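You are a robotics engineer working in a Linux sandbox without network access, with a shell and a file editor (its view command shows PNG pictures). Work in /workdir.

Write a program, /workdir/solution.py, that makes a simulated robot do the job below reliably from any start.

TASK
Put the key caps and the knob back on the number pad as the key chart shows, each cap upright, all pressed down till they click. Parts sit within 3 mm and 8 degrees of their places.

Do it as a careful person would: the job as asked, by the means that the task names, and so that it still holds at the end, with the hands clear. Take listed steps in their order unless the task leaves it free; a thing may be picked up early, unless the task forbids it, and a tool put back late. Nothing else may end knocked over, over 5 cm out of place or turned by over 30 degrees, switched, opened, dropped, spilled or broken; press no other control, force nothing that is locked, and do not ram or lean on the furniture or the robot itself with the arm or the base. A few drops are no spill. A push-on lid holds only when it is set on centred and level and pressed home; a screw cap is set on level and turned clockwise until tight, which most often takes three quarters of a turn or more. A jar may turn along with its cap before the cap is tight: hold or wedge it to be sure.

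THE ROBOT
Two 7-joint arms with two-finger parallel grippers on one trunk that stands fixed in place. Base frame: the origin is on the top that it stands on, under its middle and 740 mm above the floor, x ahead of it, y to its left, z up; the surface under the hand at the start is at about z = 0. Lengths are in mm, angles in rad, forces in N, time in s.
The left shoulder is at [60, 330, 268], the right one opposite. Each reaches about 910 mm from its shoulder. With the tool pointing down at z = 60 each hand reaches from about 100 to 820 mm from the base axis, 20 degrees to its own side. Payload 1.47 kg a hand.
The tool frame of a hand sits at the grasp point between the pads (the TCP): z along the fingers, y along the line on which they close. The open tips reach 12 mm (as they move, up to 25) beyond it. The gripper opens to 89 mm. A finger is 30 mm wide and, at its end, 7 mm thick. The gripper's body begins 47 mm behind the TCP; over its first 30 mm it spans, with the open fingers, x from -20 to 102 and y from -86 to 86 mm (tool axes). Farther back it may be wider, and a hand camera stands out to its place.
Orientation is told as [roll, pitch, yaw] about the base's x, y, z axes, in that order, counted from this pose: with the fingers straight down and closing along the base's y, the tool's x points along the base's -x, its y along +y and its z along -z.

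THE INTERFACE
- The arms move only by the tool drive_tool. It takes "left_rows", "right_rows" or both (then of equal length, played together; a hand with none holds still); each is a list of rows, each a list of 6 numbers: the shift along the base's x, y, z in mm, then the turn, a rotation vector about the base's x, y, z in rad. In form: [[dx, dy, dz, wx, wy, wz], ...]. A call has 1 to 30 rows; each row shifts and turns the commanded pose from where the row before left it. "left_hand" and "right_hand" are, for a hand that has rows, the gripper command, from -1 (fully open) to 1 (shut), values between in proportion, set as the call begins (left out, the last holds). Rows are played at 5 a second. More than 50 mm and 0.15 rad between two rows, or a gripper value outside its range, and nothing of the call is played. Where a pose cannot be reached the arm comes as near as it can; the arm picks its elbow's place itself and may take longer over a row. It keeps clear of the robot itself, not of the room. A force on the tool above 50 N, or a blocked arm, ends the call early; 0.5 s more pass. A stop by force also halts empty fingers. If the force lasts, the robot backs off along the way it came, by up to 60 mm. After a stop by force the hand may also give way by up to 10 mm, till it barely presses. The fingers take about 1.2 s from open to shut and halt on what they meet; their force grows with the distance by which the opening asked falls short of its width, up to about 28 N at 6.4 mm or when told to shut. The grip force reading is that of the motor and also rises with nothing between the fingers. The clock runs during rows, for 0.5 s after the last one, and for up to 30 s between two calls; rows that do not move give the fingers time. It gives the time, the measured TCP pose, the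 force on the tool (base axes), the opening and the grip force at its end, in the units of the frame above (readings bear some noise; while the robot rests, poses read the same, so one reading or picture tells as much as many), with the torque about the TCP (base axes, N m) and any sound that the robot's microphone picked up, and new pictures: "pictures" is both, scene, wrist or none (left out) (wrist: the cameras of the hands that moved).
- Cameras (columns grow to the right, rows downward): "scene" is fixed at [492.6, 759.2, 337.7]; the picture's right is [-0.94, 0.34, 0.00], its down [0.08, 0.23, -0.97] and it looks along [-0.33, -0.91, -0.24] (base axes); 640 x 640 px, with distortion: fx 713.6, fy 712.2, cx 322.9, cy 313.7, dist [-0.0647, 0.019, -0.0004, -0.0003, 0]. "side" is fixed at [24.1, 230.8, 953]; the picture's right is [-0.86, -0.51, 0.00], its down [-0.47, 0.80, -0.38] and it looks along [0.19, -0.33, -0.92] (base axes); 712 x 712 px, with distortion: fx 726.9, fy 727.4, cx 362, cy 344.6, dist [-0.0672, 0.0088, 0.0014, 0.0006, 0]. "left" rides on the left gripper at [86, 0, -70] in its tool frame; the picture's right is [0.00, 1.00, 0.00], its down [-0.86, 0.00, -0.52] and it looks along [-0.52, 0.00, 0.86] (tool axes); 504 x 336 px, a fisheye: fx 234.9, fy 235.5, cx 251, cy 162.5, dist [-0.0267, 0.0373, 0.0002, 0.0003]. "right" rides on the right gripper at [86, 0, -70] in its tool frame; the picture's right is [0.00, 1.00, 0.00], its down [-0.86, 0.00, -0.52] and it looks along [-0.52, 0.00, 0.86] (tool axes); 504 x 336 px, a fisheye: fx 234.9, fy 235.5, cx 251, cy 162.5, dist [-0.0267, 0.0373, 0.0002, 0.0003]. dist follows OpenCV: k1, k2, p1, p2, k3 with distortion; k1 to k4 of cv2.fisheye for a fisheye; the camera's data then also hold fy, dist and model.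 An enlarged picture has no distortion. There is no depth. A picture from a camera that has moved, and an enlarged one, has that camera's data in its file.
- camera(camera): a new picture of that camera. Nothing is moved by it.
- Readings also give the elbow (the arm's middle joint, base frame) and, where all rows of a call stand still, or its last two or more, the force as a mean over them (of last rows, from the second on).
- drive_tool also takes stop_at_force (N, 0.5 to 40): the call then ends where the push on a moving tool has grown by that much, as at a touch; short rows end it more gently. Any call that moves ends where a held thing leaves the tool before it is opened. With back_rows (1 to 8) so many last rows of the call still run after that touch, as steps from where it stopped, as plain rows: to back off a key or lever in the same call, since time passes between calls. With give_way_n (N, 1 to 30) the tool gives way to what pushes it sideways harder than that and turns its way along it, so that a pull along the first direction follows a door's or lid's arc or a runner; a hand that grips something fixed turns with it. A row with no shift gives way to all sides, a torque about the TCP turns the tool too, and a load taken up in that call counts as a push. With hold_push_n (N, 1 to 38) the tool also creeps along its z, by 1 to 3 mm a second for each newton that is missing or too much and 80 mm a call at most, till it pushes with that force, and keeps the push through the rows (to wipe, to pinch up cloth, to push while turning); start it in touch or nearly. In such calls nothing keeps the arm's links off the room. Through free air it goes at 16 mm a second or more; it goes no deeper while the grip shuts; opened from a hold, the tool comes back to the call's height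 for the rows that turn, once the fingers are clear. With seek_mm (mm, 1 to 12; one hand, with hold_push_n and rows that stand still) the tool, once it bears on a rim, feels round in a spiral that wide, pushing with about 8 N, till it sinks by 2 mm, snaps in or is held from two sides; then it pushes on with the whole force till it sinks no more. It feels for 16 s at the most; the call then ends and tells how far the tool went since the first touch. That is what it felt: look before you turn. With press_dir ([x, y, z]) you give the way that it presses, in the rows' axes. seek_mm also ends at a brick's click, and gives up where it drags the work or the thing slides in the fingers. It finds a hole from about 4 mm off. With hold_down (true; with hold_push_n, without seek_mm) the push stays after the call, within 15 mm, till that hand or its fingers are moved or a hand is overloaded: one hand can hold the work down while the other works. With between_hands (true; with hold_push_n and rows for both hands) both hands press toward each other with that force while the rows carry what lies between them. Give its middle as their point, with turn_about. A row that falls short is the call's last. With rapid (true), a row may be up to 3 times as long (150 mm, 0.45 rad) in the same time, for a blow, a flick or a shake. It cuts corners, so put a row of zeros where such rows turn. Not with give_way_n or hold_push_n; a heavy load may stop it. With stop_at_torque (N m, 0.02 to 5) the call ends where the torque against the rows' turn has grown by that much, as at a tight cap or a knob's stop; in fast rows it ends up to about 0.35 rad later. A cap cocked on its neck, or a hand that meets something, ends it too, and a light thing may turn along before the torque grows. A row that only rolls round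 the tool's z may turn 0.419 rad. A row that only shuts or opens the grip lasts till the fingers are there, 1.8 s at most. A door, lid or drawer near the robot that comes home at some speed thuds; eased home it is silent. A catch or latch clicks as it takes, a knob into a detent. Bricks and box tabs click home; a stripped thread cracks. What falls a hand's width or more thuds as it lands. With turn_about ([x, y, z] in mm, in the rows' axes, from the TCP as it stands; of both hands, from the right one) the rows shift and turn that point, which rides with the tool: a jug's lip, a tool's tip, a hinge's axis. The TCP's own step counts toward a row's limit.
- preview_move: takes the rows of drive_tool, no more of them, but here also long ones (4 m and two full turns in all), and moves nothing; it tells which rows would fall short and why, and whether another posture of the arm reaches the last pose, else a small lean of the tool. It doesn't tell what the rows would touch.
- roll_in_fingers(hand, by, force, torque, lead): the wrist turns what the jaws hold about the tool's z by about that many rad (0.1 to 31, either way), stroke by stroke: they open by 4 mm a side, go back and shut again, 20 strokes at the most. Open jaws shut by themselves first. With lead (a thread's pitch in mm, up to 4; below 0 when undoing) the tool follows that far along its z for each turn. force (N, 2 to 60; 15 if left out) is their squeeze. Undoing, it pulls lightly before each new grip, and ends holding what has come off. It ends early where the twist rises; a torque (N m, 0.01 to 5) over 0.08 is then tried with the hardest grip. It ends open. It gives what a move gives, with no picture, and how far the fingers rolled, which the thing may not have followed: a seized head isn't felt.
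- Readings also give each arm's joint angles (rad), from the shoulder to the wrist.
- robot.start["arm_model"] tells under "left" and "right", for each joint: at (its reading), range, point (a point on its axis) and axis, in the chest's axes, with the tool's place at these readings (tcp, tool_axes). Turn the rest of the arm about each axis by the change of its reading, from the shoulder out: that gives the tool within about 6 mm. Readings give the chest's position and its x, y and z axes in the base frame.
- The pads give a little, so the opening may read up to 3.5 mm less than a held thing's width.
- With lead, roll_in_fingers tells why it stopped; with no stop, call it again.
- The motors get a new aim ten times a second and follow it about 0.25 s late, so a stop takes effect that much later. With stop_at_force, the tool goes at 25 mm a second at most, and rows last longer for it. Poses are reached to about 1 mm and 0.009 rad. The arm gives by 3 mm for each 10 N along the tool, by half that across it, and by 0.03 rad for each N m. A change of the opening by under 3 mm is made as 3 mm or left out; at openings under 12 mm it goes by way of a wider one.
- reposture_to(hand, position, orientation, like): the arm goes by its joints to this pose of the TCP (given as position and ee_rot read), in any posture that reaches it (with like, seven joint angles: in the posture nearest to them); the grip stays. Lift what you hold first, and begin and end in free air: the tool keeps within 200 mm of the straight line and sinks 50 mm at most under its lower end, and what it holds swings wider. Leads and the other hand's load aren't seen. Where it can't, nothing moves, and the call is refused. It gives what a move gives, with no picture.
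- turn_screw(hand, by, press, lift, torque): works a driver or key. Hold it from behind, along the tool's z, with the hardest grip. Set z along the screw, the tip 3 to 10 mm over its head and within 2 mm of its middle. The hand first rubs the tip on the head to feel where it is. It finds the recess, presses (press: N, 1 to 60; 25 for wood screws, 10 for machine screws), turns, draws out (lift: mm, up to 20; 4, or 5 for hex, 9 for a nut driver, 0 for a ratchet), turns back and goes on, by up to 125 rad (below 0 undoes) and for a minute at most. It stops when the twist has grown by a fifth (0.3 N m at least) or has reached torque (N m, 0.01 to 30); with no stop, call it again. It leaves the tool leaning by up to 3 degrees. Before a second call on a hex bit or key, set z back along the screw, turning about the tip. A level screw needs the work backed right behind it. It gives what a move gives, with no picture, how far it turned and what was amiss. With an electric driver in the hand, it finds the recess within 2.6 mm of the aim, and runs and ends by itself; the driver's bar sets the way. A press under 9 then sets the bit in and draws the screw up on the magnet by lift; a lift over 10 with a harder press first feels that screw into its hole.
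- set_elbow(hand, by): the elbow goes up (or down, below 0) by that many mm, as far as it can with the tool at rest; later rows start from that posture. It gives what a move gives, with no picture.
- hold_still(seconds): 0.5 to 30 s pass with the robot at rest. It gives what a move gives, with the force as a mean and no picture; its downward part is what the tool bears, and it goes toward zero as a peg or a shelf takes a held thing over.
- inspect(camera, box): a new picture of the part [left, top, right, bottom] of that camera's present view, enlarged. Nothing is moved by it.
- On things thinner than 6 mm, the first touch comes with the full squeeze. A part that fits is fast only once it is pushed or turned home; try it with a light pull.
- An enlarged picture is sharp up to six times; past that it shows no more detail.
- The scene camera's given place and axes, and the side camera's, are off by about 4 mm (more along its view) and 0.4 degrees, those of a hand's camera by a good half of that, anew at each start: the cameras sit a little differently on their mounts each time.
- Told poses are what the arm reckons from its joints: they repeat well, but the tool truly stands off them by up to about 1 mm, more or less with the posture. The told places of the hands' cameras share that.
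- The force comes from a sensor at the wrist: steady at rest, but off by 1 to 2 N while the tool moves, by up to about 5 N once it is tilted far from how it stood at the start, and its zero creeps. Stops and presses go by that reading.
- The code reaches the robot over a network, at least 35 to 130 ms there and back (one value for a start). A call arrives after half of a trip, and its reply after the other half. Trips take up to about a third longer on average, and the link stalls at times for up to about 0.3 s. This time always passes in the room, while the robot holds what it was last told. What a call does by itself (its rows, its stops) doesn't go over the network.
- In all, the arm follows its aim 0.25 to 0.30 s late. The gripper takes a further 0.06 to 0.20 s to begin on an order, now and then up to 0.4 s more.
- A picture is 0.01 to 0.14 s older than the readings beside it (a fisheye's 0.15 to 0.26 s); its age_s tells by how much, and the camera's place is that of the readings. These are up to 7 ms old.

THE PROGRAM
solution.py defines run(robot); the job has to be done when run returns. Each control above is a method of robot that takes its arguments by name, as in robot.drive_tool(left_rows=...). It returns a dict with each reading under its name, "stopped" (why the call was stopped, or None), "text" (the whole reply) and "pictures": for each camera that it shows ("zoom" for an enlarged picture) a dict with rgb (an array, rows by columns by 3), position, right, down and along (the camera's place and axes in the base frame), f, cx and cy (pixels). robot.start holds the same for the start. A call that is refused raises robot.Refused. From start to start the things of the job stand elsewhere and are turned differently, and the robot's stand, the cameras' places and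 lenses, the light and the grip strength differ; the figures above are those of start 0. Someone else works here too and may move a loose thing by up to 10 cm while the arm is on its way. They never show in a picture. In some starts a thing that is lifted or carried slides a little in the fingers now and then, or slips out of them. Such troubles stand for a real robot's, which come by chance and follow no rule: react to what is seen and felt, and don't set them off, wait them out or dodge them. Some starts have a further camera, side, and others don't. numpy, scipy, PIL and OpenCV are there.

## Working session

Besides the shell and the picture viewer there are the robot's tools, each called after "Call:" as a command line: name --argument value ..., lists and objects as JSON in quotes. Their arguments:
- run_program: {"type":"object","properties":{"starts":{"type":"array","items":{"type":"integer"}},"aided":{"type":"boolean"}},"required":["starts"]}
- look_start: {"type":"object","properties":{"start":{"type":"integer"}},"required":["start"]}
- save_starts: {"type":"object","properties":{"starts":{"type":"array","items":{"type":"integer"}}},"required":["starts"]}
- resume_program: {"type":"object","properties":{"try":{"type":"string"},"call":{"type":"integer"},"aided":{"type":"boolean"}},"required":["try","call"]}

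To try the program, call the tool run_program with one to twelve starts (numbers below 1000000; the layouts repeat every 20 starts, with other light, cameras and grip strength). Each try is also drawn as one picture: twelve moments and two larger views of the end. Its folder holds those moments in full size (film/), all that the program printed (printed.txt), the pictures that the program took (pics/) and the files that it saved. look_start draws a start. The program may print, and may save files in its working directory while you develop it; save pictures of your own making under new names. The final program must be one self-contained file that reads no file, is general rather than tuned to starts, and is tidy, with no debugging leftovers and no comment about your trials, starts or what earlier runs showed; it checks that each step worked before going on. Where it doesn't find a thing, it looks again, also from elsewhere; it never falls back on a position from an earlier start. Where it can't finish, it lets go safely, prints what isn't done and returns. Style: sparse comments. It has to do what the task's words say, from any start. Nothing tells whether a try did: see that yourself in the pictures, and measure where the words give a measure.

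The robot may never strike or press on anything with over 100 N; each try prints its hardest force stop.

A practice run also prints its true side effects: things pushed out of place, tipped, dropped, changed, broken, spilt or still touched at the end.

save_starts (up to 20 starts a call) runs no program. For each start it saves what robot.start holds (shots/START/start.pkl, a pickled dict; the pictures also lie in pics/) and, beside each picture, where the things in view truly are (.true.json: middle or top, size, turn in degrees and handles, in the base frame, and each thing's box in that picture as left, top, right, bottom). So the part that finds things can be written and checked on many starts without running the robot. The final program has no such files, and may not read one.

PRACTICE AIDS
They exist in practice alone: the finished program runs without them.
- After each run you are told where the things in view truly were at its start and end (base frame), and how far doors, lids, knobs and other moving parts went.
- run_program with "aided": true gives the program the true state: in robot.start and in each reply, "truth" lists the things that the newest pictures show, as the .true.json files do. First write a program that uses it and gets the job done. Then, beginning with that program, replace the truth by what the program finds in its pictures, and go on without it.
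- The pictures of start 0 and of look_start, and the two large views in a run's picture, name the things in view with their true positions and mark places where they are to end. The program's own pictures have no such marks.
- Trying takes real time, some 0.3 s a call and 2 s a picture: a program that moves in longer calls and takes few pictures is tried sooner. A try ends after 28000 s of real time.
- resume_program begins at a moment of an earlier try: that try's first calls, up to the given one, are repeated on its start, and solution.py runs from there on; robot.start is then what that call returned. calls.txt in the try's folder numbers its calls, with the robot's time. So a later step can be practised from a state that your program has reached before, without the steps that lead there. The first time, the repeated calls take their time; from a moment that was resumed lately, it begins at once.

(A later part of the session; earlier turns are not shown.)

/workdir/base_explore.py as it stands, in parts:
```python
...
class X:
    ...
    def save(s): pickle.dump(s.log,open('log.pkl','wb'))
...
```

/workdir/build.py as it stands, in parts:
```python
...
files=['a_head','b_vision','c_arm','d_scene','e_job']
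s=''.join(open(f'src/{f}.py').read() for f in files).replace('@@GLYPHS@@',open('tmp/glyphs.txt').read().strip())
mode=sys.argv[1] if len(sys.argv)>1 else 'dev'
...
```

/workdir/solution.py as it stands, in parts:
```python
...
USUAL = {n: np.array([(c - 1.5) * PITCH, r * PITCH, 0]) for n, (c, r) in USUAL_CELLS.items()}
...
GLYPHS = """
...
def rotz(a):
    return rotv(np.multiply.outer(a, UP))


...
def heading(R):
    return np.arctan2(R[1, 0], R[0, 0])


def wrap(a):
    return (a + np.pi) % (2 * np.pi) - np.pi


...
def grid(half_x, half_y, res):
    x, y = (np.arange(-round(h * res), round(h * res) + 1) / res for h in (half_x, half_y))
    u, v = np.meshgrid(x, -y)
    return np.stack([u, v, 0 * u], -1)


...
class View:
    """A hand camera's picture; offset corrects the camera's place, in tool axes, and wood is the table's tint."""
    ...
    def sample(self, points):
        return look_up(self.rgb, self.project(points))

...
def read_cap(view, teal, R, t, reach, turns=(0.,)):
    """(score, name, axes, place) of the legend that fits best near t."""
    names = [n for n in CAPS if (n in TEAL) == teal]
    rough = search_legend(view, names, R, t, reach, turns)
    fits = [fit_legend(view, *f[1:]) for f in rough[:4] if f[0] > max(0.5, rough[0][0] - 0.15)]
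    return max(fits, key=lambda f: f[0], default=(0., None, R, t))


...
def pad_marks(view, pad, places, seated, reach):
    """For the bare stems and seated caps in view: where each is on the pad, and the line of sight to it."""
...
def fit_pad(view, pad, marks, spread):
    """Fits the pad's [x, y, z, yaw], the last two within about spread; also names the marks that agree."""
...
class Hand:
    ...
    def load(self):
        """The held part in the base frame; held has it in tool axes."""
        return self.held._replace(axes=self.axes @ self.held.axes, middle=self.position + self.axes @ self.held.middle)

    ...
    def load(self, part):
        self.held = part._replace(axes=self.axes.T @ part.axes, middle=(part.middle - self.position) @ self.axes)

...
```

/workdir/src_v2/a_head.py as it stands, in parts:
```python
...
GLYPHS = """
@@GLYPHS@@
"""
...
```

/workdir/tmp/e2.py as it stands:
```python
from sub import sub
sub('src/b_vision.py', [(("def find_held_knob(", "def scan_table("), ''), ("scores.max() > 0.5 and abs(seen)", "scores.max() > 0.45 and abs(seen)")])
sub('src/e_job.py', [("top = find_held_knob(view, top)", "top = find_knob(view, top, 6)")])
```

Call:
run_program --starts '[60,62,63,67,69,70,71,72,75,76,78,79]'

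```text
start 60: the program ran to its end; ended at 935 s after 648 calls; force stops 0; side effects: none; picture: runs/028_start60/film.png
truly, at the start (base frame, mm): number pad middle [274.0, 2.0, 15.0], turned -90.0 degrees; volume knob middle [426.0, -72.0, 9.0], turned 124.0 degrees; key cap middle [373.0, -105.0, 7.0], turned -57.0 degrees; key cap middle [212.0, -107.0, 7.0], turned -91.0 degrees; key cap middle [313.0, 157.0, 7.0], turned 164.0 degrees; key cap middle [367.0, 191.0, 7.0], turned -114.0 degrees; key cap middle [358.0, -172.0, 7.0], turned -174.0 degrees; key cap middle [142.0, -123.0, 7.0], turned 11.0 degrees; key cap middle [275.0, 159.0, 7.0], turned 172.0 degrees; key cap middle [164.0, -8.0, 7.0], turned -62.0 degrees; long key cap middle [419.0, -154.0, 7.0], turned -93.0 degrees; key cap middle [76.0, 69.0, 7.0], turned 100.0 degrees; key cap middle [194.0, -188.0, 7.0], turned 11.0 degrees; key cap middle [241.0, 233.0, 7.0], turned -177.0 degrees; key cap middle [382.0, 22.0, 7.0], turned 172.0 degrees; key cap middle [109.0, 12.0, 7.0], turned -156.0 degrees
truly, at the end (base frame, mm): number pad middle [274.0, 2.0, 15.0], turned -90.0 degrees; volume knob middle [328.0, -26.0, 27.0], turned 78.0 degrees; key cap middle [328.0, 31.0, 25.0], turned -90.0 degrees; key cap middle [306.0, 31.0, 25.0], turned -88.0 degrees; key cap middle [306.0, 12.0, 25.0], turned -90.0 degrees; key cap middle [306.0, -7.0, 25.0], turned -90.0 degrees; key cap middle [306.0, -26.0, 25.0], turned -90.0 degrees; key cap middle [287.0, 31.0, 25.0], turned -90.0 degrees; key cap middle [287.0, 12.0, 25.0], turned -89.0 degrees; key cap middle [287.0, -7.0, 25.0], turned -89.0 degrees; long key cap middle [278.0, -26.0, 25.0], turned -88.0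 degrees; key cap middle [268.0, 31.0, 25.0], turned -88.0 degrees; key cap middle [268.0, 12.0, 25.0], turned -90.0 degrees; key cap middle [268.0, -7.0, 25.0], turned -89.0 degrees; key cap middle [249.0, 31.0, 25.0], turned -90.0 degrees; key cap middle [249.0, 12.0, 25.0], turned -88.0 degrees
All parts are seated.

start 62: the program ran to its end; ended at 904 s after 653 calls; force stops 0; side effects: none; picture: runs/028_start62/film.png
truly, at the start (base frame, mm): number pad middle [313.0, -14.0, 15.0], turned -82.0 degrees; volume knob middle [491.0, -23.0, 9.0], turned 127.0 degrees; key cap middle [367.0, -104.0, 7.0], turned -126.0 degrees; key cap middle [207.0, -69.0, 7.0], turned -57.0 degrees; key cap middle [467.0, 123.0, 7.0], turned -124.0 degrees; key cap middle [349.0, 239.0, 7.0], turned -80.0 degrees; key cap middle [452.0, -60.0, 7.0], turned -144.0 degrees; key cap middle [245.0, -114.0, 7.0], turned -45.0 degrees; key cap middle [342.0, 156.0, 7.0], turned -175.0 degrees; key cap middle [316.0, 93.0, 7.0], turned -43.0 degrees; long key cap middle [420.0, -239.0, 7.0], turned -60.0 degrees; key cap middle [118.0, 83.0, 7.0], turned -76.0 degrees; key cap middle [216.0, -154.0, 7.0], turned -32.0 degrees; key cap middle [167.0, 115.0, 7.0], turned 135.0 degrees; key cap middle [440.0, -19.0, 7.0], turned 48.0 degrees; key cap middle [145.0, -46.0, 7.0], turned -19.0 degrees
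truly, at the end (base frame, mm): number pad middle [312.0, -14.0, 15.0], turned -82.0 degrees; volume knob middle [369.0, -35.0, 27.0], turned 148.0 degrees; key cap middle [361.0, 22.0, 25.0], turned -82.0 degrees; key cap middle [340.0, 19.0, 25.0], turned -82.0 degrees; key cap middle [342.0, 0.0, 25.0], turned -81.0 degrees; key cap middle [345.0, -19.0, 25.0], turned -82.0 degrees; key cap middle [347.0, -38.0, 25.0], turned -81.0 degrees; key cap middle [321.0, 16.0, 25.0], turned -83.0 degrees; key cap middle [323.0, -2.0, 25.0], turned -81.0 degrees; key cap middle [326.0, -21.0, 25.0], turned -80.0 degrees; long key cap middle [319.0, -42.0, 25.0], turned -82.0 degrees; key cap middle [302.0, 14.0, 25.0], turned -81.0 degrees; key cap middle [304.0, -5.0, 25.0], turned -78.0 degrees; key cap middle [307.0, -24.0, 25.0], turned -81.0 degrees; key cap middle [283.0, 11.0, 25.0], turned -82.0 degrees; key cap middle [286.0, -8.0, 25.0], turned -82.0 degrees
All parts are seated.

start 63: the program ran to its end; ended at 921 s after 658 calls; force stops 0; side effects: none; picture: runs/028_start63/film.png
truly, at the start (base frame, mm): number pad middle [355.0, 4.0, 15.0], turned -101.0 degrees; volume knob middle [443.0, -158.0, 9.0], turned 94.0 degrees; key cap middle [346.0, -110.0, 7.0], turned -95.0 degrees; key cap middle [236.0, 2.0, 7.0], turned -75.0 degrees; key cap middle [375.0, 136.0, 7.0], turned -176.0 degrees; key cap middle [426.0, 204.0, 7.0], turned -150.0 degrees; key cap middle [234.0, -79.0, 7.0], turned -21.0 degrees; key cap middle [148.0, -123.0, 7.0], turned -17.0 degrees; key cap middle [421.0, 101.0, 7.0], turned -170.0 degrees; key cap middle [190.0, 39.0, 7.0], turned -70.0 degrees; long key cap middle [268.0, -288.0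, 7.0], turned -60.0 degrees; key cap middle [102.0, 161.0, 7.0], turned 38.0 degrees; key cap middle [376.0, -167.0, 7.0], turned 31.0 degrees; key cap middle [181.0, 198.0, 7.0], turned 127.0 degrees; key cap middle [308.0, 98.0, 7.0], turned -126.0 degrees; key cap middle [307.0, 152.0, 7.0], turned 66.0 degrees
truly, at the end (base frame, mm): number pad middle [355.0, 5.0, 15.0], turned -101.0 degrees; volume knob middle [403.0, -33.0, 27.0], turned -154.0 degrees; key cap middle [413.0, 23.0, 25.0], turned -101.0 degrees; key cap middle [392.0, 27.0, 25.0], turned -101.0 degrees; key cap middle [388.0, 8.0, 25.0], turned -102.0 degrees; key cap middle [385.0, -11.0, 25.0], turned -102.0 degrees; key cap middle [381.0, -29.0, 25.0], turned -102.0 degrees; key cap middle [373.0, 30.0, 25.0], turned -100.0 degrees; key cap middle [369.0, 12.0, 25.0], turned -100.0 degrees; key cap middle [366.0, -7.0, 25.0], turned -101.0 degrees; long key cap middle [353.0, -24.0, 25.0], turned -99.0 degrees; key cap middle [354.0, 34.0, 25.0], turned -100.0 degrees; key cap middle [351.0, 15.0, 25.0], turned -96.0 degrees; key cap middle [347.0, -3.0, 25.0], turned -100.0 degrees; key cap middle [336.0, 38.0, 25.0], turned -101.0 degrees; key cap middle [332.0, 19.0, 25.0], turned -101.0 degrees
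All parts are seated.

start 67: the program ran to its end; ended at 1096 s after 742 calls; force stops 0; side effects: none; picture: runs/028_start67/film.png
truly, at the start (base frame, mm): number pad middle [344.0, -20.0, 15.0], turned -79.0 degrees; volume knob middle [436.0, -185.0, 9.0], turned -162.0 degrees; key cap middle [406.0, -113.0, 7.0], turned -98.0 degrees; key cap middle [236.0, -44.0, 7.0], turned -91.0 degrees; key cap middle [457.0, 152.0, 7.0], turned -80.0 degrees; key cap middle [367.0, 246.0, 7.0], turned -97.0 degrees; key cap middle [235.0, -130.0, 7.0], turned 1.0 degrees; key cap middle [140.0, -140.0, 7.0], turned -30.0 degrees; key cap middle [358.0, 139.0, 7.0], turned -177.0 degrees; key cap middle [205.0, 17.0, 7.0], turned -67.0 degrees; long key cap middle [461.0, -234.0, 7.0], turned -101.0 degrees; key cap middle [260.0, 255.0, 7.0], turned -89.0 degrees; key cap middle [194.0, -83.0, 7.0], turned 33.0 degrees; key cap middle [238.0, 210.0, 7.0], turned 130.0 degrees; key cap middle [385.0, 101.0, 7.0], turned -89.0 degrees; key cap middle [319.0, 111.0, 7.0], turned 137.0 degrees
truly, at the end (base frame, mm): number pad middle [344.0, -19.0, 15.0], turned -79.0 degrees; volume knob middle [402.0, -37.0, 27.0], turned 78.0 degrees; key cap middle [391.0, 19.0, 25.0], turned -80.0 degrees; key cap middle [370.0, 15.0, 25.0], turned -79.0 degrees; key cap middle [373.0, -4.0, 25.0], turned -78.0 degrees; key cap middle [377.0, -23.0, 25.0], turned -79.0 degrees; key cap middle [381.0, -41.0, 25.0], turned -79.0 degrees; key cap middle [351.0, 11.0, 25.0], turned -78.0 degrees; key cap middle [355.0, -8.0, 25.0], turned -80.0 degrees; key cap middle [358.0, -26.0, 25.0], turned -77.0 degrees; long key cap middle [353.0,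 -47.0, 25.0], turned -78.0 degrees; key cap middle [332.0, 7.0, 25.0], turned -78.0 degrees; key cap middle [336.0, -11.0, 25.0], turned -80.0 degrees; key cap middle [340.0, -30.0, 25.0], turned -79.0 degrees; key cap middle [314.0, 4.0, 25.0], turned -78.0 degrees; key cap middle [317.0, -15.0, 25.0], turned -79.0 degrees
All parts are seated.

start 69: the program ran to its end; ended at 903 s after 655 calls; force stops 0; side effects: none; picture: runs/028_start69/film.png
truly, at the start (base frame, mm): number pad middle [340.0, -22.0, 15.0], turned -75.0 degrees; volume knob middle [428.0, -184.0, 9.0], turned 159.0 degrees; key cap middle [341.0, -133.0, 7.0], turned -103.0 degrees; key cap middle [199.0, -69.0, 7.0], turned -43.0 degrees; key cap middle [437.0, 161.0, 7.0], turned 170.0 degrees; key cap middle [409.0, 256.0, 7.0], turned 63.0 degrees; key cap middle [258.0, -214.0, 7.0], turned -148.0 degrees; key cap middle [262.0, -168.0, 7.0], turned -35.0 degrees; key cap middle [311.0, 150.0, 7.0], turned -142.0 degrees; key cap middle [228.0, 35.0, 7.0], turned -68.0 degrees; long key cap middle [408.0, -134.0, 7.0], turned -87.0 degrees; key cap middle [154.0, 218.0, 7.0], turned 60.0 degrees; key cap middle [202.0, -180.0, 7.0], turned 14.0 degrees; key cap middle [178.0, 154.0, 7.0], turned -88.0 degrees; key cap middle [377.0, 82.0, 7.0], turned 49.0 degrees; key cap middle [238.0, 90.0, 7.0], turned -175.0 degrees
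truly, at the end (base frame, mm): number pad middle [340.0, -22.0, 15.0], turned -75.0 degrees; volume knob middle [399.0, -35.0, 27.0], turned 86.0 degrees; key cap middle [384.0, 20.0, 25.0], turned -75.0 degrees; key cap middle [363.0, 14.0, 25.0], turned -73.0 degrees; key cap middle [368.0, -4.0, 25.0], turned -74.0 degrees; key cap middle [373.0, -23.0, 25.0], turned -75.0 degrees; key cap middle [378.0, -41.0, 25.0], turned -77.0 degrees; key cap middle [345.0, 9.0, 25.0], turned -74.0 degrees; key cap middle [350.0, -9.0, 25.0], turned -75.0 degrees; key cap middle [355.0, -28.0, 25.0], turned -74.0 degrees; long key cap middle [351.0, -49.0, 25.0], turned -75.0 degrees; key cap middle [326.0, 4.0, 25.0], turned -75.0 degrees; key cap middle [331.0, -15.0, 25.0], turned -75.0 degrees; key cap middle [336.0, -33.0, 25.0], turned -74.0 degrees; key cap middle [308.0, -1.0, 25.0], turned -75.0 degrees; key cap middle [313.0, -20.0, 25.0], turned -75.0 degrees
All parts are seated.

start 70: the program ran to its end; ended at 1636 s after 1029 calls; force stops 0; side effects: none; picture: runs/028_start70/film.png
truly, at the start (base frame, mm): number pad middle [225.0, -50.0, 15.0], turned -94.0 degrees; volume knob middle [343.0, -151.0, 9.0], turned 71.0 degrees; key cap middle [293.0, -158.0, 7.0], turned -76.0 degrees; key cap middle [194.0, -155.0, 7.0], turned -81.0 degrees; key cap middle [314.0, 62.0, 7.0], turned 166.0 degrees; key cap middle [314.0, 202.0, 7.0], turned -104.0 degrees; key cap middle [350.0, -220.0, 7.0], turned -171.0 degrees; key cap middle [182.0, -246.0, 7.0], turned -27.0 degrees; key cap middle [373.0, 88.0, 7.0], turned -169.0 degrees; key cap middle [259.0, 73.0, 7.0], turned -67.0 degrees; long key cap middle [207.0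, -332.0, 7.0], turned -74.0 degrees; key cap middle [131.0, 89.0, 7.0], turned -92.0 degrees; key cap middle [366.0, -93.0, 7.0], turned -12.0 degrees; key cap middle [215.0, 183.0, 7.0], turned 122.0 degrees; key cap middle [334.0, 7.0, 7.0], turned -174.0 degrees; key cap middle [120.0, -52.0, 7.0], turned -156.0 degrees
truly, at the end (base frame, mm): number pad middle [225.0, -49.0, 15.0], turned -94.0 degrees; volume knob middle [277.0, -81.0, 27.0], turned -149.0 degrees; key cap middle [281.0, -24.0, 25.0], turned -96.0 degrees; key cap middle [259.0, -23.0, 25.0], turned -94.0 degrees; key cap middle [257.0, -42.0, 25.0], turned -93.0 degrees; key cap middle [256.0, -61.0, 25.0], turned -93.0 degrees; key cap middle [255.0, -80.0, 25.0], turned -92.0 degrees; key cap middle [240.0, -21.0, 25.0], turned -95.0 degrees; key cap middle [238.0, -40.0, 25.0], turned -92.0 degrees; key cap middle [237.0, -59.0, 25.0], turned -93.0 degrees; long key cap middle [226.0, -78.0, 25.0], turned -92.0 degrees; key cap middle [221.0, -20.0, 25.0], turned -93.0 degrees; key cap middle [219.0, -39.0, 25.0], turned -96.0 degrees; key cap middle [218.0, -58.0, 25.0], turned -95.0 degrees; key cap middle [202.0, -19.0, 25.0], turned -94.0 degrees; key cap middle [200.0, -38.0, 25.0], turned -94.0 degrees
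All parts are seated.

start 71: the program ran to its end; ended at 1580 s after 1049 calls; force stops 0; side effects: none; picture: runs/028_start71/film.png
truly, at the start (base frame, mm): number pad middle [277.0, -80.0, 15.0], turned -81.0 degrees; volume knob middle [395.0, -136.0, 9.0], turned -142.0 degrees; key cap middle [436.0, -92.0, 7.0], turned -72.0 degrees; key cap middle [186.0, -168.0, 7.0], turned -88.0 degrees; key cap middle [443.0, 108.0, 7.0], turned -171.0 degrees; key cap middle [231.0, 193.0, 7.0], turned -81.0 degrees; key cap middle [396.0, -179.0, 7.0], turned 175.0 degrees; key cap middle [251.0, -215.0, 7.0], turned -31.0 degrees; key cap middle [419.0, -13.0, 7.0], turned -177.0 degrees; key cap middle [351.0, 67.0, 7.0], turned -72.0 degrees; long key cap middle [432.0, -310.0, 7.0], turned -96.0 degrees; key cap middle [222.0, 156.0, 7.0], turned -86.0 degrees; key cap middle [338.0, -229.0, 7.0], turned -8.0 degrees; key cap middle [331.0, 113.0, 7.0], turned -175.0 degrees; key cap middle [365.0, 17.0, 7.0], turned -76.0 degrees; key cap middle [296.0, 7.0, 7.0], turned 164.0 degrees
truly, at the end (base frame, mm): number pad middle [277.0, -80.0, 15.0], turned -82.0 degrees; volume knob middle [334.0, -100.0, 27.0], turned 143.0 degrees; key cap middle [326.0, -44.0, 25.0], turned -82.0 degrees; key cap middle [304.0, -47.0, 25.0], turned -82.0 degrees; key cap middle [307.0, -66.0, 25.0], turned -82.0 degrees; key cap middle [309.0, -84.0, 25.0], turned -82.0 degrees; key cap middle [312.0, -103.0, 25.0], turned -82.0 degrees; key cap middle [285.0, -49.0, 25.0], turned -82.0 degrees; key cap middle [288.0, -68.0, 25.0], turned -80.0 degrees; key cap middle [290.0, -87.0, 25.0], turned -82.0 degrees; long key cap middle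 [284.0, -107.0, 25.0], turned -80.0 degrees; key cap middle [266.0, -52.0, 25.0], turned -83.0 degrees; key cap middle [269.0, -71.0, 25.0], turned -81.0 degrees; key cap middle [272.0, -90.0, 25.0], turned -80.0 degrees; key cap middle [247.0, -55.0, 25.0], turned -82.0 degrees; key cap middle [250.0, -74.0, 25.0], turned -82.0 degrees
All parts are seated.

start 72: the program ran to its end; ended at 897 s after 631 calls; force stops 0; side effects: none; picture: runs/028_start72/film.png
truly, at the start (base frame, mm): number pad middle [289.0, -24.0, 15.0], turned -98.0 degrees; volume knob middle [343.0, -125.0, 9.0], turned 108.0 degrees; key cap middle [292.0, -146.0, 7.0], turned -110.0 degrees; key cap middle [144.0, -70.0, 7.0], turned -64.0 degrees; key cap middle [340.0, 165.0, 7.0], turned -165.0 degrees; key cap middle [301.0, 146.0, 7.0], turned -113.0 degrees; key cap middle [273.0, -217.0, 7.0], turned 165.0 degrees; key cap middle [137.0, -118.0, 7.0], turned -30.0 degrees; key cap middle [294.0, 187.0, 7.0], turned 177.0 degrees; key cap middle [176.0, 59.0, 7.0], turned -87.0 degrees; long key cap middle [376.0, -235.0, 7.0], turned -86.0 degrees; key cap middle [61.0, 124.0, 7.0], turned -108.0 degrees; key cap middle [202.0, -175.0, 7.0], turned -7.0 degrees; key cap middle [288.0, 101.0, 7.0], turned -82.0 degrees; key cap middle [330.0, 71.0, 7.0], turned -39.0 degrees; key cap middle [124.0, 17.0, 7.0], turned 156.0 degrees
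truly, at the end (base frame, mm): number pad middle [289.0, -24.0, 15.0], turned -98.0 degrees; volume knob middle [338.0, -59.0, 27.0], turned -112.0 degrees; key cap middle [346.0, -3.0, 25.0], turned -98.0 degrees; key cap middle [324.0, 0.0, 25.0], turned -98.0 degrees; key cap middle [321.0, -19.0, 25.0], turned -98.0 degrees; key cap middle [319.0, -37.0, 25.0], turned -98.0 degrees; key cap middle [316.0, -56.0, 25.0], turned -98.0 degrees; key cap middle [305.0, 3.0, 25.0], turned -97.0 degrees; key cap middle [302.0, -16.0, 25.0], turned -97.0 degrees; key cap middle [300.0, -35.0, 25.0], turned -96.0 degrees; long key cap middle [288.0, -53.0, 25.0], turned -97.0 degrees; key cap middle [286.0, 5.0, 25.0], turned -96.0 degrees; key cap middle [283.0, -14.0, 25.0], turned -99.0 degrees; key cap middle [281.0, -32.0, 25.0], turned -97.0 degrees; key cap middle [267.0, 8.0, 25.0], turned -98.0 degrees; key cap middle [265.0, -11.0, 25.0], turned -96.0 degrees
All parts are seated.

start 75: the program ran to its end; ended at 974 s after 669 calls; force stops 0; side effects: none; picture: runs/028_start75/film.png
truly, at the start (base frame, mm): number pad middle [336.0, 47.0, 15.0], turned -104.0 degrees; volume knob middle [393.0, -80.0, 9.0], turned 66.0 degrees; key cap middle [355.0, -72.0, 7.0], turned -89.0 degrees; key cap middle [172.0, -4.0, 7.0], turned -82.0 degrees; key cap middle [371.0, 194.0, 7.0], turned 159.0 degrees; key cap middle [383.0, 283.0, 7.0], turned -141.0 degrees; key cap middle [348.0, -143.0, 7.0], turned 69.0 degrees; key cap middle [221.0, -53.0, 7.0], turned -35.0 degrees; key cap middle [168.0, 141.0, 7.0], turned 163.0 degrees; key cap middle [206.0, 121.0, 7.0], turned -110.0 degrees; long key cap middle [443.0, -200.0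, 7.0], turned -53.0 degrees; key cap middle [298.0, 310.0, 7.0], turned -52.0 degrees; key cap middle [210.0, -125.0, 7.0], turned 3.0 degrees; key cap middle [287.0, 231.0, 7.0], turned 145.0 degrees; key cap middle [318.0, 154.0, 7.0], turned -67.0 degrees; key cap middle [253.0, 158.0, 7.0], turned -175.0 degrees
truly, at the end (base frame, mm): number pad middle [336.0, 47.0, 15.0], turned -104.0 degrees; volume knob middle [381.0, 7.0, 27.0], turned -35.0 degrees; key cap middle [395.0, 62.0, 25.0], turned -104.0 degrees; key cap middle [373.0, 68.0, 25.0], turned -104.0 degrees; key cap middle [369.0, 49.0, 25.0], turned -103.0 degrees; key cap middle [364.0, 31.0, 25.0], turned -105.0 degrees; key cap middle [360.0, 12.0, 25.0], turned -104.0 degrees; key cap middle [355.0, 72.0, 25.0], turned -104.0 degrees; key cap middle [350.0, 54.0, 25.0], turned -104.0 degrees; key cap middle [346.0, 35.0, 25.0], turned -103.0 degrees; long key cap middle [332.0, 19.0, 25.0], turned -104.0 degrees; key cap middle [336.0, 77.0, 25.0], turned -102.0 degrees; key cap middle [332.0, 58.0, 25.0], turned -103.0 degrees; key cap middle [327.0, 40.0, 25.0], turned -104.0 degrees; key cap middle [318.0, 81.0, 25.0], turned -105.0 degrees; key cap middle [313.0, 63.0, 25.0], turned -101.0 degrees
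All parts are seated.

start 76: the program ran to its end; ended at 875 s after 610 calls; force stops 0; side effects: none; picture: runs/028_start76/film.png
truly, at the start (base frame, mm): number pad middle [272.0, -19.0, 15.0], turned -95.0 degrees; volume knob middle [379.0, -24.0, 9.0], turned 74.0 degrees; key cap middle [425.0, -32.0, 7.0], turned 60.0 degrees; key cap middle [166.0, -43.0, 7.0], turned -69.0 degrees; key cap middle [357.0, 128.0, 7.0], turned 166.0 degrees; key cap middle [456.0, 108.0, 7.0], turned -142.0 degrees; key cap middle [407.0, -90.0, 7.0], turned -114.0 degrees; key cap middle [327.0, -202.0, 7.0], turned -9.0 degrees; key cap middle [204.0, 93.0, 7.0], turned -173.0 degrees; key cap middle [288.0, 97.0, 7.0], turned -48.0 degrees; long key cap middle [377.0, -270.0, 7.0], turned -77.0 degrees; key cap middle [293.0, 259.0, 7.0], turned 160.0 degrees; key cap middle [235.0, -162.0, 7.0], turned -33.0 degrees; key cap middle [202.0, 133.0, 7.0], turned 177.0 degrees; key cap middle [419.0, 58.0, 7.0], turned -91.0 degrees; key cap middle [160.0, 16.0, 7.0], turned -149.0 degrees
truly, at the end (base frame, mm): number pad middle [272.0, -18.0, 15.0], turned -96.0 degrees; volume knob middle [322.0, -52.0, 27.0], turned 81.0 degrees; key cap middle [328.0, 5.0, 25.0], turned -96.0 degrees; key cap middle [306.0, 7.0, 25.0], turned -96.0 degrees; key cap middle [304.0, -12.0, 25.0], turned -96.0 degrees; key cap middle [302.0, -31.0, 25.0], turned -97.0 degrees; key cap middle [300.0, -50.0, 25.0], turned -97.0 degrees; key cap middle [287.0, 9.0, 25.0], turned -93.0 degrees; key cap middle [285.0, -10.0, 25.0], turned -96.0 degrees; key cap middle [283.0, -29.0, 25.0], turned -96.0 degrees; long key cap middle [272.0, -47.0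, 25.0], turned -95.0 degrees; key cap middle [268.0, 11.0, 25.0], turned -96.0 degrees; key cap middle [266.0, -8.0, 25.0], turned -93.0 degrees; key cap middle [265.0, -27.0, 25.0], turned -96.0 degrees; key cap middle [249.0, 13.0, 25.0], turned -96.0 degrees; key cap middle [248.0, -6.0, 25.0], turned -96.0 degrees
All parts are seated.

start 78: the program ran to its end; ended at 1202 s after 787 calls; force stops 0; side effects: none; picture: runs/028_start78/film.png
truly, at the start (base frame, mm): number pad middle [323.0, -114.0, 15.0], turned -74.0 degrees; volume knob middle [339.0, -295.0, 9.0], turned 73.0 degrees; key cap middle [426.0, -208.0, 7.0], turned -86.0 degrees; key cap middle [178.0, -168.0, 7.0], turned -77.0 degrees; key cap middle [353.0, 45.0, 7.0], turned 166.0 degrees; key cap middle [398.0, 35.0, 7.0], turned -130.0 degrees; key cap middle [437.0, -260.0, 7.0], turned 138.0 degrees; key cap middle [250.0, -317.0, 7.0], turned -16.0 degrees; key cap middle [355.0, -4.0, 7.0], turned -150.0 degrees; key cap middle [192.0, -23.0, 7.0], turned -47.0 degrees; long key cap middle [398.0, -371.0, 7.0], turned -76.0 degrees; key cap middle [114.0, -44.0, 7.0], turned -136.0 degrees; key cap middle [394.0, -301.0, 7.0], turned -2.0 degrees; key cap middle [382.0, 96.0, 7.0], turned 127.0 degrees; key cap middle [436.0, -27.0, 7.0], turned 112.0 degrees; key cap middle [236.0, -14.0, 7.0], turned 163.0 degrees
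truly, at the end (base frame, mm): number pad middle [323.0, -113.0, 15.0], turned -74.0 degrees; volume knob middle [383.0, -126.0, 27.0], turned -153.0 degrees; key cap middle [367.0, -71.0, 25.0], turned -74.0 degrees; key cap middle [345.0, -77.0, 25.0], turned -72.0 degrees; key cap middle [351.0, -95.0, 25.0], turned -74.0 degrees; key cap middle [356.0, -114.0, 25.0], turned -74.0 degrees; key cap middle [361.0, -132.0, 25.0], turned -73.0 degrees; key cap middle [327.0, -82.0, 25.0], turned -74.0 degrees; key cap middle [332.0, -101.0, 25.0], turned -72.0 degrees; key cap middle [338.0, -119.0, 25.0], turned -74.0 degrees; long key cap middle [334.0, -140.0, 25.0], turned -74.0 degrees; key cap middle [309.0, -88.0, 25.0], turned -73.0 degrees; key cap middle [314.0, -106.0, 25.0], turned -74.0 degrees; key cap middle [319.0, -124.0, 25.0], turned -74.0 degrees; key cap middle [290.0, -93.0, 25.0], turned -73.0 degrees; key cap middle [296.0, -111.0, 25.0], turned -75.0 degrees
All parts are seated.

start 79: the program ran to its end; ended at 862 s after 613 calls; force stops 0; side effects: none; picture: runs/028_start79/film.png
truly, at the start (base frame, mm): number pad middle [324.0, 43.0, 15.0], turned -94.0 degrees; volume knob middle [410.0, -90.0, 9.0], turned 70.0 degrees; key cap middle [400.0, -41.0, 7.0], turned -78.0 degrees; key cap middle [182.0, -25.0, 7.0], turned -91.0 degrees; key cap middle [358.0, 205.0, 7.0], turned 25.0 degrees; key cap middle [261.0, 249.0, 7.0], turned -88.0 degrees; key cap middle [338.0, -142.0, 7.0], turned 172.0 degrees; key cap middle [192.0, -135.0, 7.0], turned -1.0 degrees; key cap middle [295.0, 200.0, 7.0], turned -165.0 degrees; key cap middle [421.0, 121.0, 7.0], turned -91.0 degrees; long key cap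 middle [384.0, -171.0, 7.0], turned -94.0 degrees; key cap middle [187.0, 234.0, 7.0], turned -44.0 degrees; key cap middle [350.0, -43.0, 7.0], turned 6.0 degrees; key cap middle [383.0, 257.0, 7.0], turned 126.0 degrees; key cap middle [330.0, 143.0, 7.0], turned -133.0 degrees; key cap middle [153.0, 66.0, 7.0], turned 173.0 degrees
truly, at the end (base frame, mm): number pad middle [325.0, 44.0, 15.0], turned -94.0 degrees; volume knob middle [376.0, 12.0, 27.0], turned -22.0 degrees; key cap middle [380.0, 69.0, 25.0], turned -94.0 degrees; key cap middle [358.0, 70.0, 25.0], turned -93.0 degrees; key cap middle [357.0, 51.0, 25.0], turned -95.0 degrees; key cap middle [356.0, 32.0, 25.0], turned -95.0 degrees; key cap middle [354.0, 13.0, 25.0], turned -94.0 degrees; key cap middle [339.0, 71.0, 25.0], turned -93.0 degrees; key cap middle [338.0, 52.0, 25.0], turned -95.0 degrees; key cap middle [337.0, 33.0, 25.0], turned -94.0 degrees; long key cap middle [326.0, 15.0, 25.0], turned -97.0 degrees; key cap middle [320.0, 73.0, 25.0], turned -95.0 degrees; key cap middle [319.0, 54.0, 25.0], turned -95.0 degrees; key cap middle [318.0, 35.0, 25.0], turned -94.0 degrees; key cap middle [301.0, 74.0, 25.0], turned -95.0 degrees; key cap middle [300.0, 55.0, 25.0], turned -94.0 degrees
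All parts are seated.
```

```bash
cd /workdir && cmp <(python3 - <<'EOF'
files=['a_head','b_vision','c_arm','d_scene','e_job']
s=''.join(open(f'src/{f}.py').read() for f in files).replace('@@GLYPHS@@',open('tmp/glyphs.txt').read().strip())
print(''.join(l for l in s.splitlines(True) if not l.rstrip().endswith('#D')),end='')
EOF
) solution.py && echo same; cp solution.py tmp/solution_028.py; ls runs/028_start70 runs/028_start70/film; head -5 runs/028_start70/calls.txt | cut -c1-260; cat runs/028_start70/printed.txt; python3 -c "
from PIL import Image
print(Image.open('runs/028_start70/film.png').size)"
```

```text
same
runs/028_start70:
calls.txt
film
film.png
pics
printed.txt
solution.py

runs/028_start70/film:
00_0s.png
01_47s.png
02_100s.png
03_161s.png
04_255s.png
05_393s.png
06_553s.png
07_724s.png
08_895s.png
09_1103s.png
10_1364s.png
11_1636s.png
1 2.2 s reposture_to
2 3.8 s reposture_to
3 3.9 s camera
4 6.5 s inspect
5 9.5 s reposture_to
All parts are seated.
(1280, 1000)
```

View /workdir/runs/028_start70/film.png

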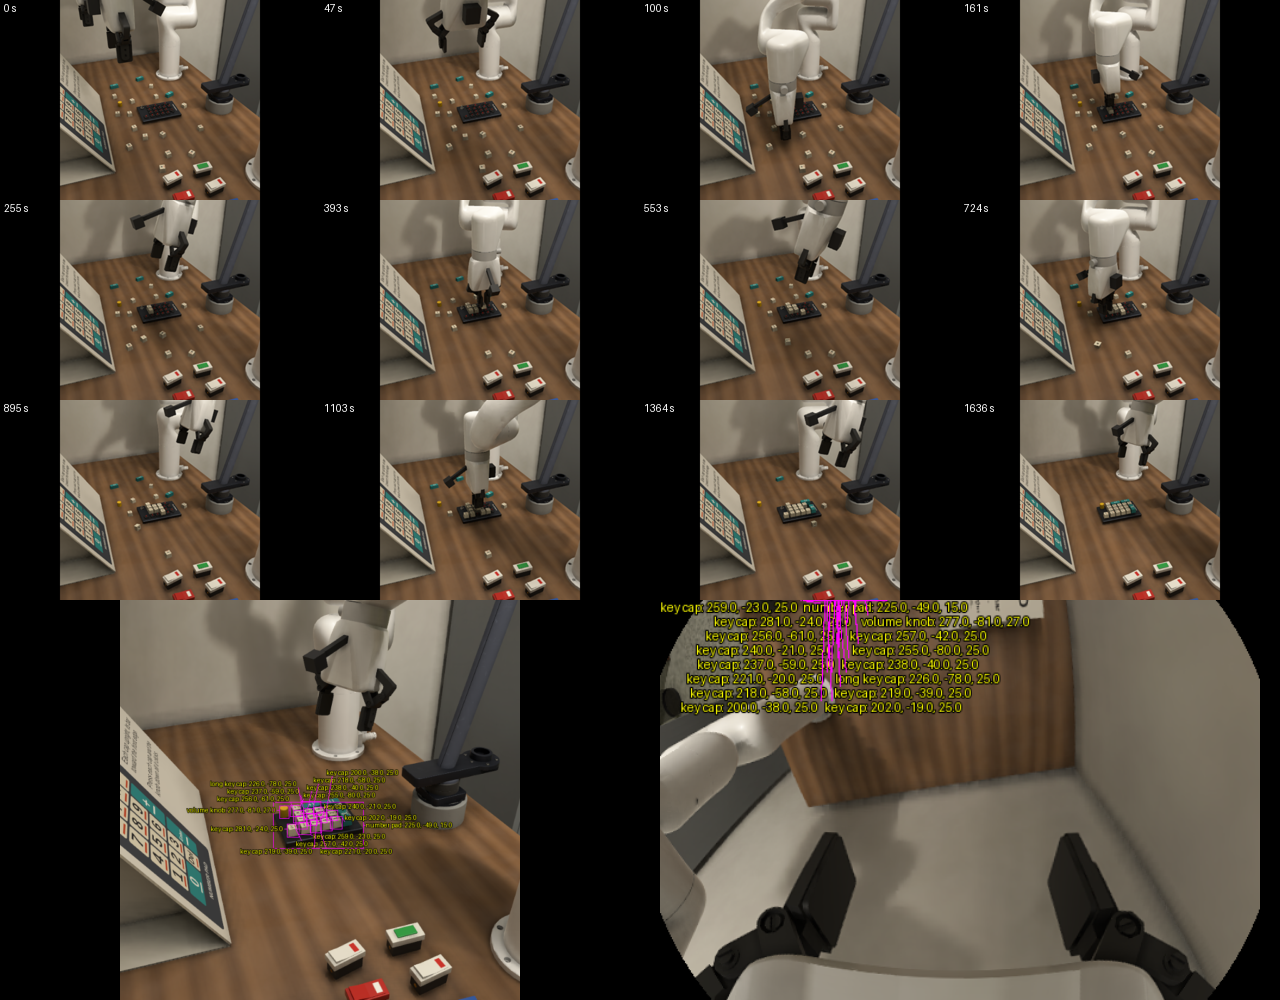

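```bash
cd /workdir && ls runs/028_start70/pics | tail -6; ls runs/028_start70/pics | wc -l; for d in runs/028_start*; do echo "$d $(ls $d/pics/*.png | wc -l) $(ls $d/pics/*.png | sort -V | tail -1) $(tail -1 $d/calls.txt)"; done; cut -d' ' -f4- runs/028_start*/calls.txt | cut -c1-110 | sed -E 's/[0-9.]+/N/g' | sort | uniq -c | sort -rn | head -20
```

```text
977_zoom.json
977_zoom.png
988_zoom.json
988_zoom.png
996_zoom.json
996_zoom.png
516
runs/028_start60 144 runs/028_start60/pics/705_zoom.png 648 935.3 s inspect
runs/028_start62 147 runs/028_start62/pics/709_zoom.png 653 903.6 s inspect
runs/028_start63 144 runs/028_start63/pics/715_zoom.png 658 920.7 s inspect
runs/028_start67 159 runs/028_start67/pics/801_zoom.png 742 1095.8 s inspect
runs/028_start69 141 runs/028_start69/pics/712_zoom.png 655 902.8 s inspect
runs/028_start70 258 runs/028_start70/pics/1095_zoom.png 1029 1635.7 s inspect
runs/028_start71 288 runs/028_start71/pics/1114_zoom.png 1049 1579.8 s inspect
runs/028_start72 138 runs/028_start72/pics/687_zoom.png 631 897.4 s inspect
runs/028_start75 138 runs/028_start75/pics/726_zoom.png 669 973.6 s inspect
runs/028_start76 135 runs/028_start76/pics/666_zoom.png 610 875.3 s inspect
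runs/028_start78 174 runs/028_start78/pics/849_zoom.png 787 1201.5 s inspect
runs/028_start79 137 runs/028_start79/pics/668_zoom.png 613 862.4 s inspect
   5978 drive_tool
   1943 inspect
    811 reposture_to
     12 camera
```

```bash
cd /workdir && cat > tmp/endview.py <<'EOF'
import glob, json, sys, re, os
import numpy as np, cv2
from PIL import Image, ImageDraw
sys.path.insert(0,'/workdir')
import solution as S
run=os.environ.get('RUN','028')
pads=json.loads(os.environ['PADS'])
tiles=[]
for k,(x,y,a) in pads.items():
    d=f'runs/{run}_start{k}'
    f=max(glob.glob(d+'/pics/*_zoom.png'),key=lambda p:int(os.path.basename(p).split('_')[0]))
    j=json.load(open(f[:-4]+'.json')); j['rgb']=np.array(Image.open(f).convert('RGB'))
    v=S.View(j)
    a=np.radians(a); R=S.rotz(a); mid=np.array([x,y,0.])
    pad=np.r_[mid-R@S.PAD_MIDDLE,a]
    for reach in (6,4):
        pad,agree=S.fit_pad(v,pad,S.pad_marks(v,pad,S.USUAL,set(S.CAPS),reach),np.array([3,0.05]))
    R=S.rotz(pad[3]); worst=[]
    for n in S.CAPS:
        top=pad[:3]+R@S.USUAL[n]+[0,0,32.1]
        sc,seen,ax,t=S.read_cap(v,n in S.TEAL,R,top,4,S.TURNS)
        worst.append((n,seen==n,sc,np.linalg.norm(t-top),abs(np.degrees(S.wrap(S.heading(ax)-a)))))
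    print(k,'right legends',sum(w[1] for w in worst),'min score %.2f'%min(w[2] for w in worst),'max off %.1f mm'%max(w[3] for w in worst),'max turn %.1f deg'%max(w[4] for w in worst),
          ' unlisted:',[(w[0],round(w[3],1),round(w[4],1)) for w in [(w[0],w[1],w[2],float(w[3]),float(w[4])) for w in worst] if w[0] in('3','Del','Enter','0')])
    im=v.sample(S.grid(52,76,3)@R.T+pad[:3]+R@S.PAD_MIDDLE+[0,0,31])
    im=Image.fromarray(np.clip(im*255/np.percentile(im,99.5),0,255).astype(np.uint8)); ImageDraw.Draw(im).text((3,3),k,fill=(255,255,0))
    tiles.append(np.array(im))
while len(tiles)%6: tiles.append(tiles[0]*0)
Image.fromarray(np.vstack([np.hstack(tiles[i:i+6]) for i in range(0,len(tiles),6)])).save(f'tmp/end_{run}.png')
EOF
RUN=028 PADS='{"60":[274,2,-90],"62":[312,-14,-82],"63":[355,5,-101],"67":[344,-19,-79],"69":[340,-22,-75],"70":[225,-49,-94],"71":[277,-80,-82],"72":[289,-24,-98],"75":[336,47,-104],"76":[272,-18,-96],"78":[323,-113,-74],"79":[325,44,-94]}' python3 - < tmp/endview.py
```

```text
60 right legends 18 min score 0.98 max off 0.0 mm max turn 1.9 deg  unlisted: [('3', 0.0, 1.1), ('Del', 0.0, 0.1), ('Enter', 0.0, 0.1), ('0', 0.0, 0.1)]
62 right legends 18 min score 0.95 max off 0.1 mm max turn 4.2 deg  unlisted: [('3', 0.0, 1.2), ('Del', 0.0, 0.4), ('Enter', 0.0, 0.7), ('0', 0.1, 0.4)]
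63 right legends 18 min score 0.95 max off 0.0 mm max turn 5.7 deg  unlisted: [('3', 0.0, 0.1), ('Del', 0.0, 0.1), ('Enter', 0.0, 0.8), ('0', 0.0, 0.3)]
67 right legends 18 min score 0.98 max off 0.0 mm max turn 2.0 deg  unlisted: [('3', 0.0, 1.8), ('Del', 0.0, 0.9), ('Enter', 0.0, 0.3), ('0', 0.0, 0.5)]
69 right legends 18 min score 0.94 max off 0.0 mm max turn 2.7 deg  unlisted: [('3', 0.0, 0.1), ('Del', 0.0, 1.1), ('Enter', 0.0, 1.5), ('0', 0.0, 0.2)]
70 right legends 18 min score 0.94 max off 0.0 mm max turn 2.3 deg  unlisted: [('3', 0.0, 1.9), ('Del', 0.0, 1.4), ('Enter', 0.0, 1.4), ('0', 0.0, 0.5)]
71 right legends 18 min score 0.98 max off 0.0 mm max turn 2.5 deg  unlisted: [('3', 0.0, 1.9), ('Del', 0.0, 0.9), ('Enter', 0.0, 0.2), ('0', 0.0, 0.4)]
72 right legends 18 min score 0.95 max off 0.0 mm max turn 2.1 deg  unlisted: [('3', 0.0, 1.3), ('Del', 0.0, 1.4), ('Enter', 0.0, 0.7), ('0', 0.0, 0.3)]
75 right legends 18 min score 0.96 max off 0.0 mm max turn 3.3 deg  unlisted: [('3', 0.0, 0.7), ('Del', 0.0, 2.4), ('Enter', 0.0, 0.3), ('0', 0.0, 0.2)]
76 right legends 18 min score 0.93 max off 0.1 mm max turn 3.7 deg  unlisted: [('3', 0.0, 1.6), ('Del', 0.0, 2.2), ('Enter', 0.0, 0.5), ('0', 0.0, 0.3)]
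78 right legends 18 min score 0.97 max off 0.0 mm max turn 1.8 deg  unlisted: [('3', 0.0, 0.6), ('Del', 0.0, 0.2), ('Enter', 0.0, 1.6), ('0', 0.0, 0.1)]
79 right legends 18 min score 0.89 max off 0.0 mm max turn 2.7 deg  unlisted: [('3', 0.0, 1.1), ('Del', 0.0, 0.6), ('Enter', 0.0, 0.3), ('0', 0.0, 0.2)]
```

View /workdir/tmp/end_028.png

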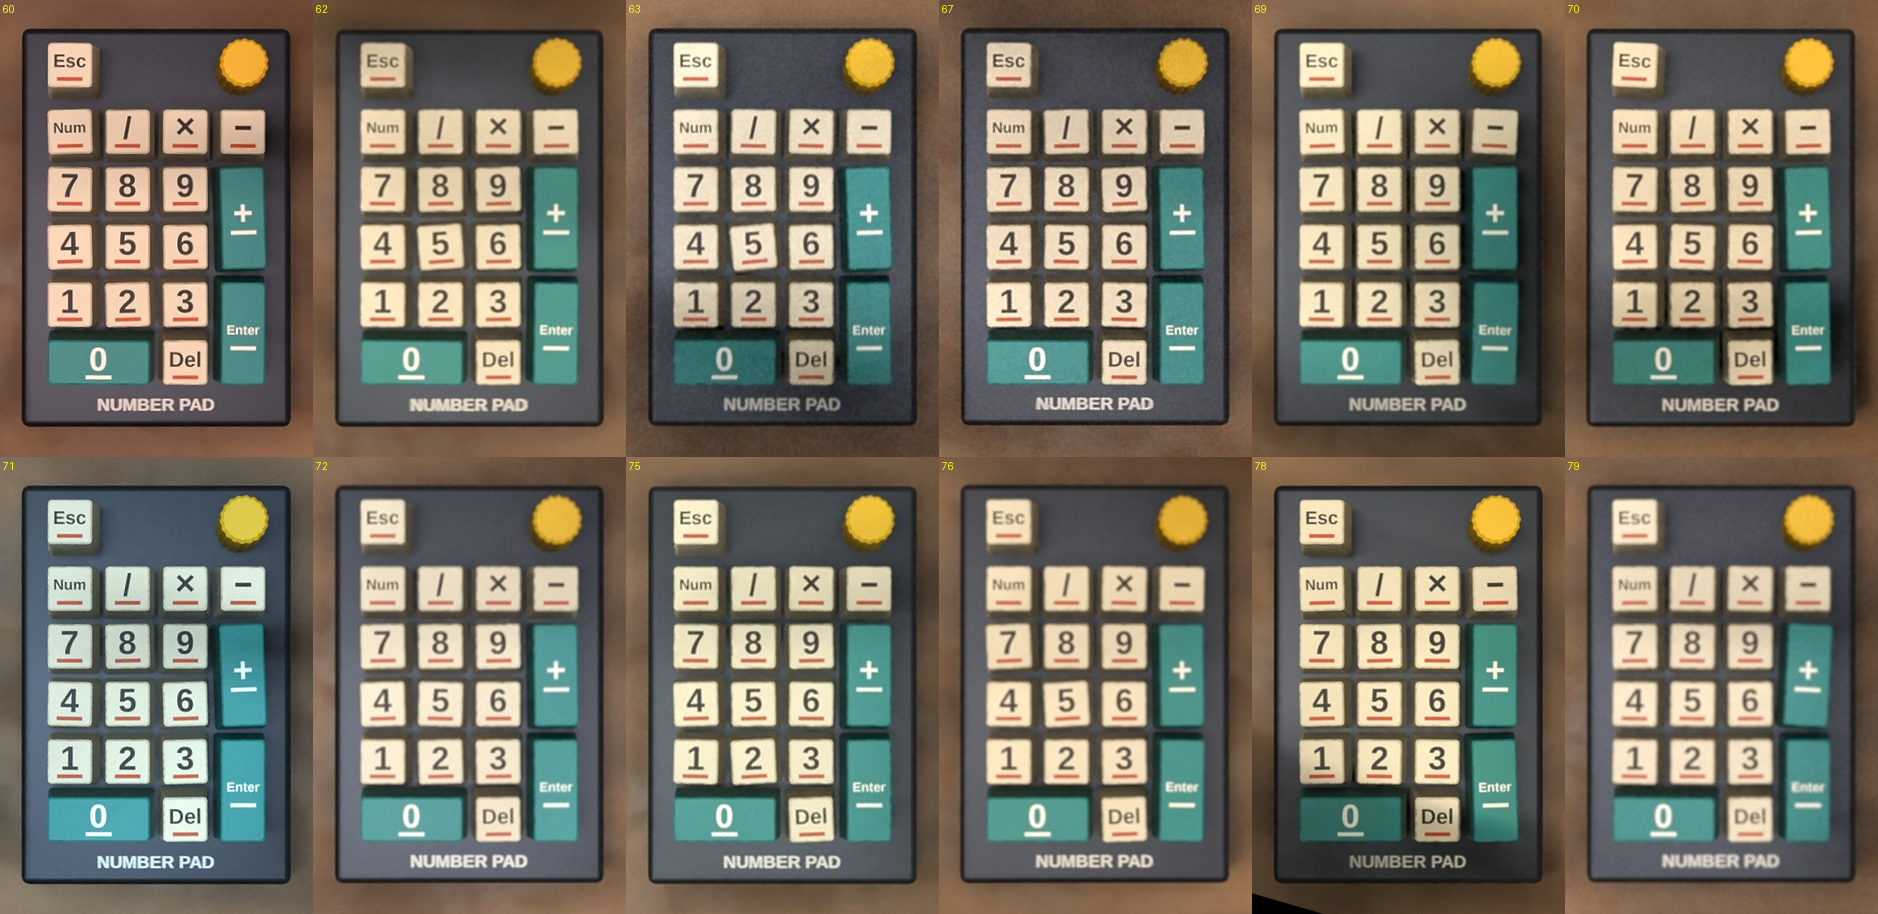

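```bash
cd /workdir && cat > tmp/episodes.py <<'EOF'
import glob, json, os, sys
import numpy as np
sys.path.insert(0,'/workdir')
import solution as S
for d in sorted(glob.glob('runs/028_start*')):
    fs=sorted(glob.glob(d+'/pics/*_zoom.json'),key=lambda p:int(os.path.basename(p).split('_')[0]))
    seq=[]
    for f in fs:
        j=json.load(open(f)); p=np.array(j['position'])
        R=np.array([j['right'],j['down'],j['along']]).T
        z=p[2]
        c='S' if z>335 else 'O' if 285<z<295 else 'l' if 177<z<183 else 'p' if z<160 else 'c'
        seq.append((c,int(os.path.basename(f).split('_')[0])))
    s=''.join(c for c,_ in seq)
    import itertools
    out=[];i=0
    for c,g in itertools.groupby(s):
        n=len(list(g)); out.append((f'[{seq[i][1]}]' if c=='S' else '')+(c+str(n) if n>2 else c*n)); i+=n
    print(d[-2:],''.join(out).replace('lpp','.'))
EOF
python3 - < tmp/episodes.py
```

```text
60 [4]S66Ol5pp..............lp3[578]S.c[622]S.[651]Sc3l.OO
62 [4]S57Ol5pp.l[181]SO[186]S4................[642]S10l5ppOO
63 [4]S53Ol5pp..l[196]SO[200]S............l[562]SO[567]S...[651]S10l5ppOO
67 [4]S49Ol5pp..l[197]SO[201]SScllc[235]SSO[240]SSl4[274]SSc3l[304]S..............c[711]S.[740]S10l5ppOO
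69 [4]S55Ol5pp...............l[587]SO..[651]S10l5ppOO
70 [4]S57Ol5pp.l[176]S3O[182]SSccll[216]S....l[346]S5O[355]S3c4[386]Sc4[415]S4l[436]S4O[443]S14c8p.l[534]S3O[540]SSclcc[569]S3lc3[600]S3l[623]S5O[632]Sclcc[662]SS.......l[880]SO[884]SSl[901]SO[905]SSc[920]S3O[927]SSlccl[957]S...[1039]S10l5ppOO
71 [4]S53Ol5pplp[144]SO...l[248]SO[253]S11O[270]S16O[294]S16O[319]SSl4[350]S3l4[383]Sl[401]SO[405]S11O[422]S15O[445]S15Oc[486]S............c[835]SO[839]S.c[874]SO[878]Sc[887]SO[891]Sc[901]SO[905]Sp[915]SO[919]Sc[938]Sl[961]SO[965]Sl4[995]Sc4[1023]S.[1057]S10ccl3ppOO
72 [4]S60Ol5[110]SO[115]S..................[643]Sc4.OO
75 [4]S46Ol5pp.....l[275]SO[279]SSc4[309]Sl[328]SO.....l[479]SO[483]SS.......[680]Sc4.OO
76 [4]S55Ol5[104]SSO[110]SS..................[615]Sc4.OO
78 [4]S53Ol5pp..l[210]SO[214]Sc[235]S...l[341]SO[346]Sl[361]SO[365]S.l[408]SO[412]S12c3l[455]S.........c[721]S.c[764]S.[793]S10l5ppOO
79 [4]S57Ol5pp....l[254]SO[258]S3.............[619]Sc4.OO
```

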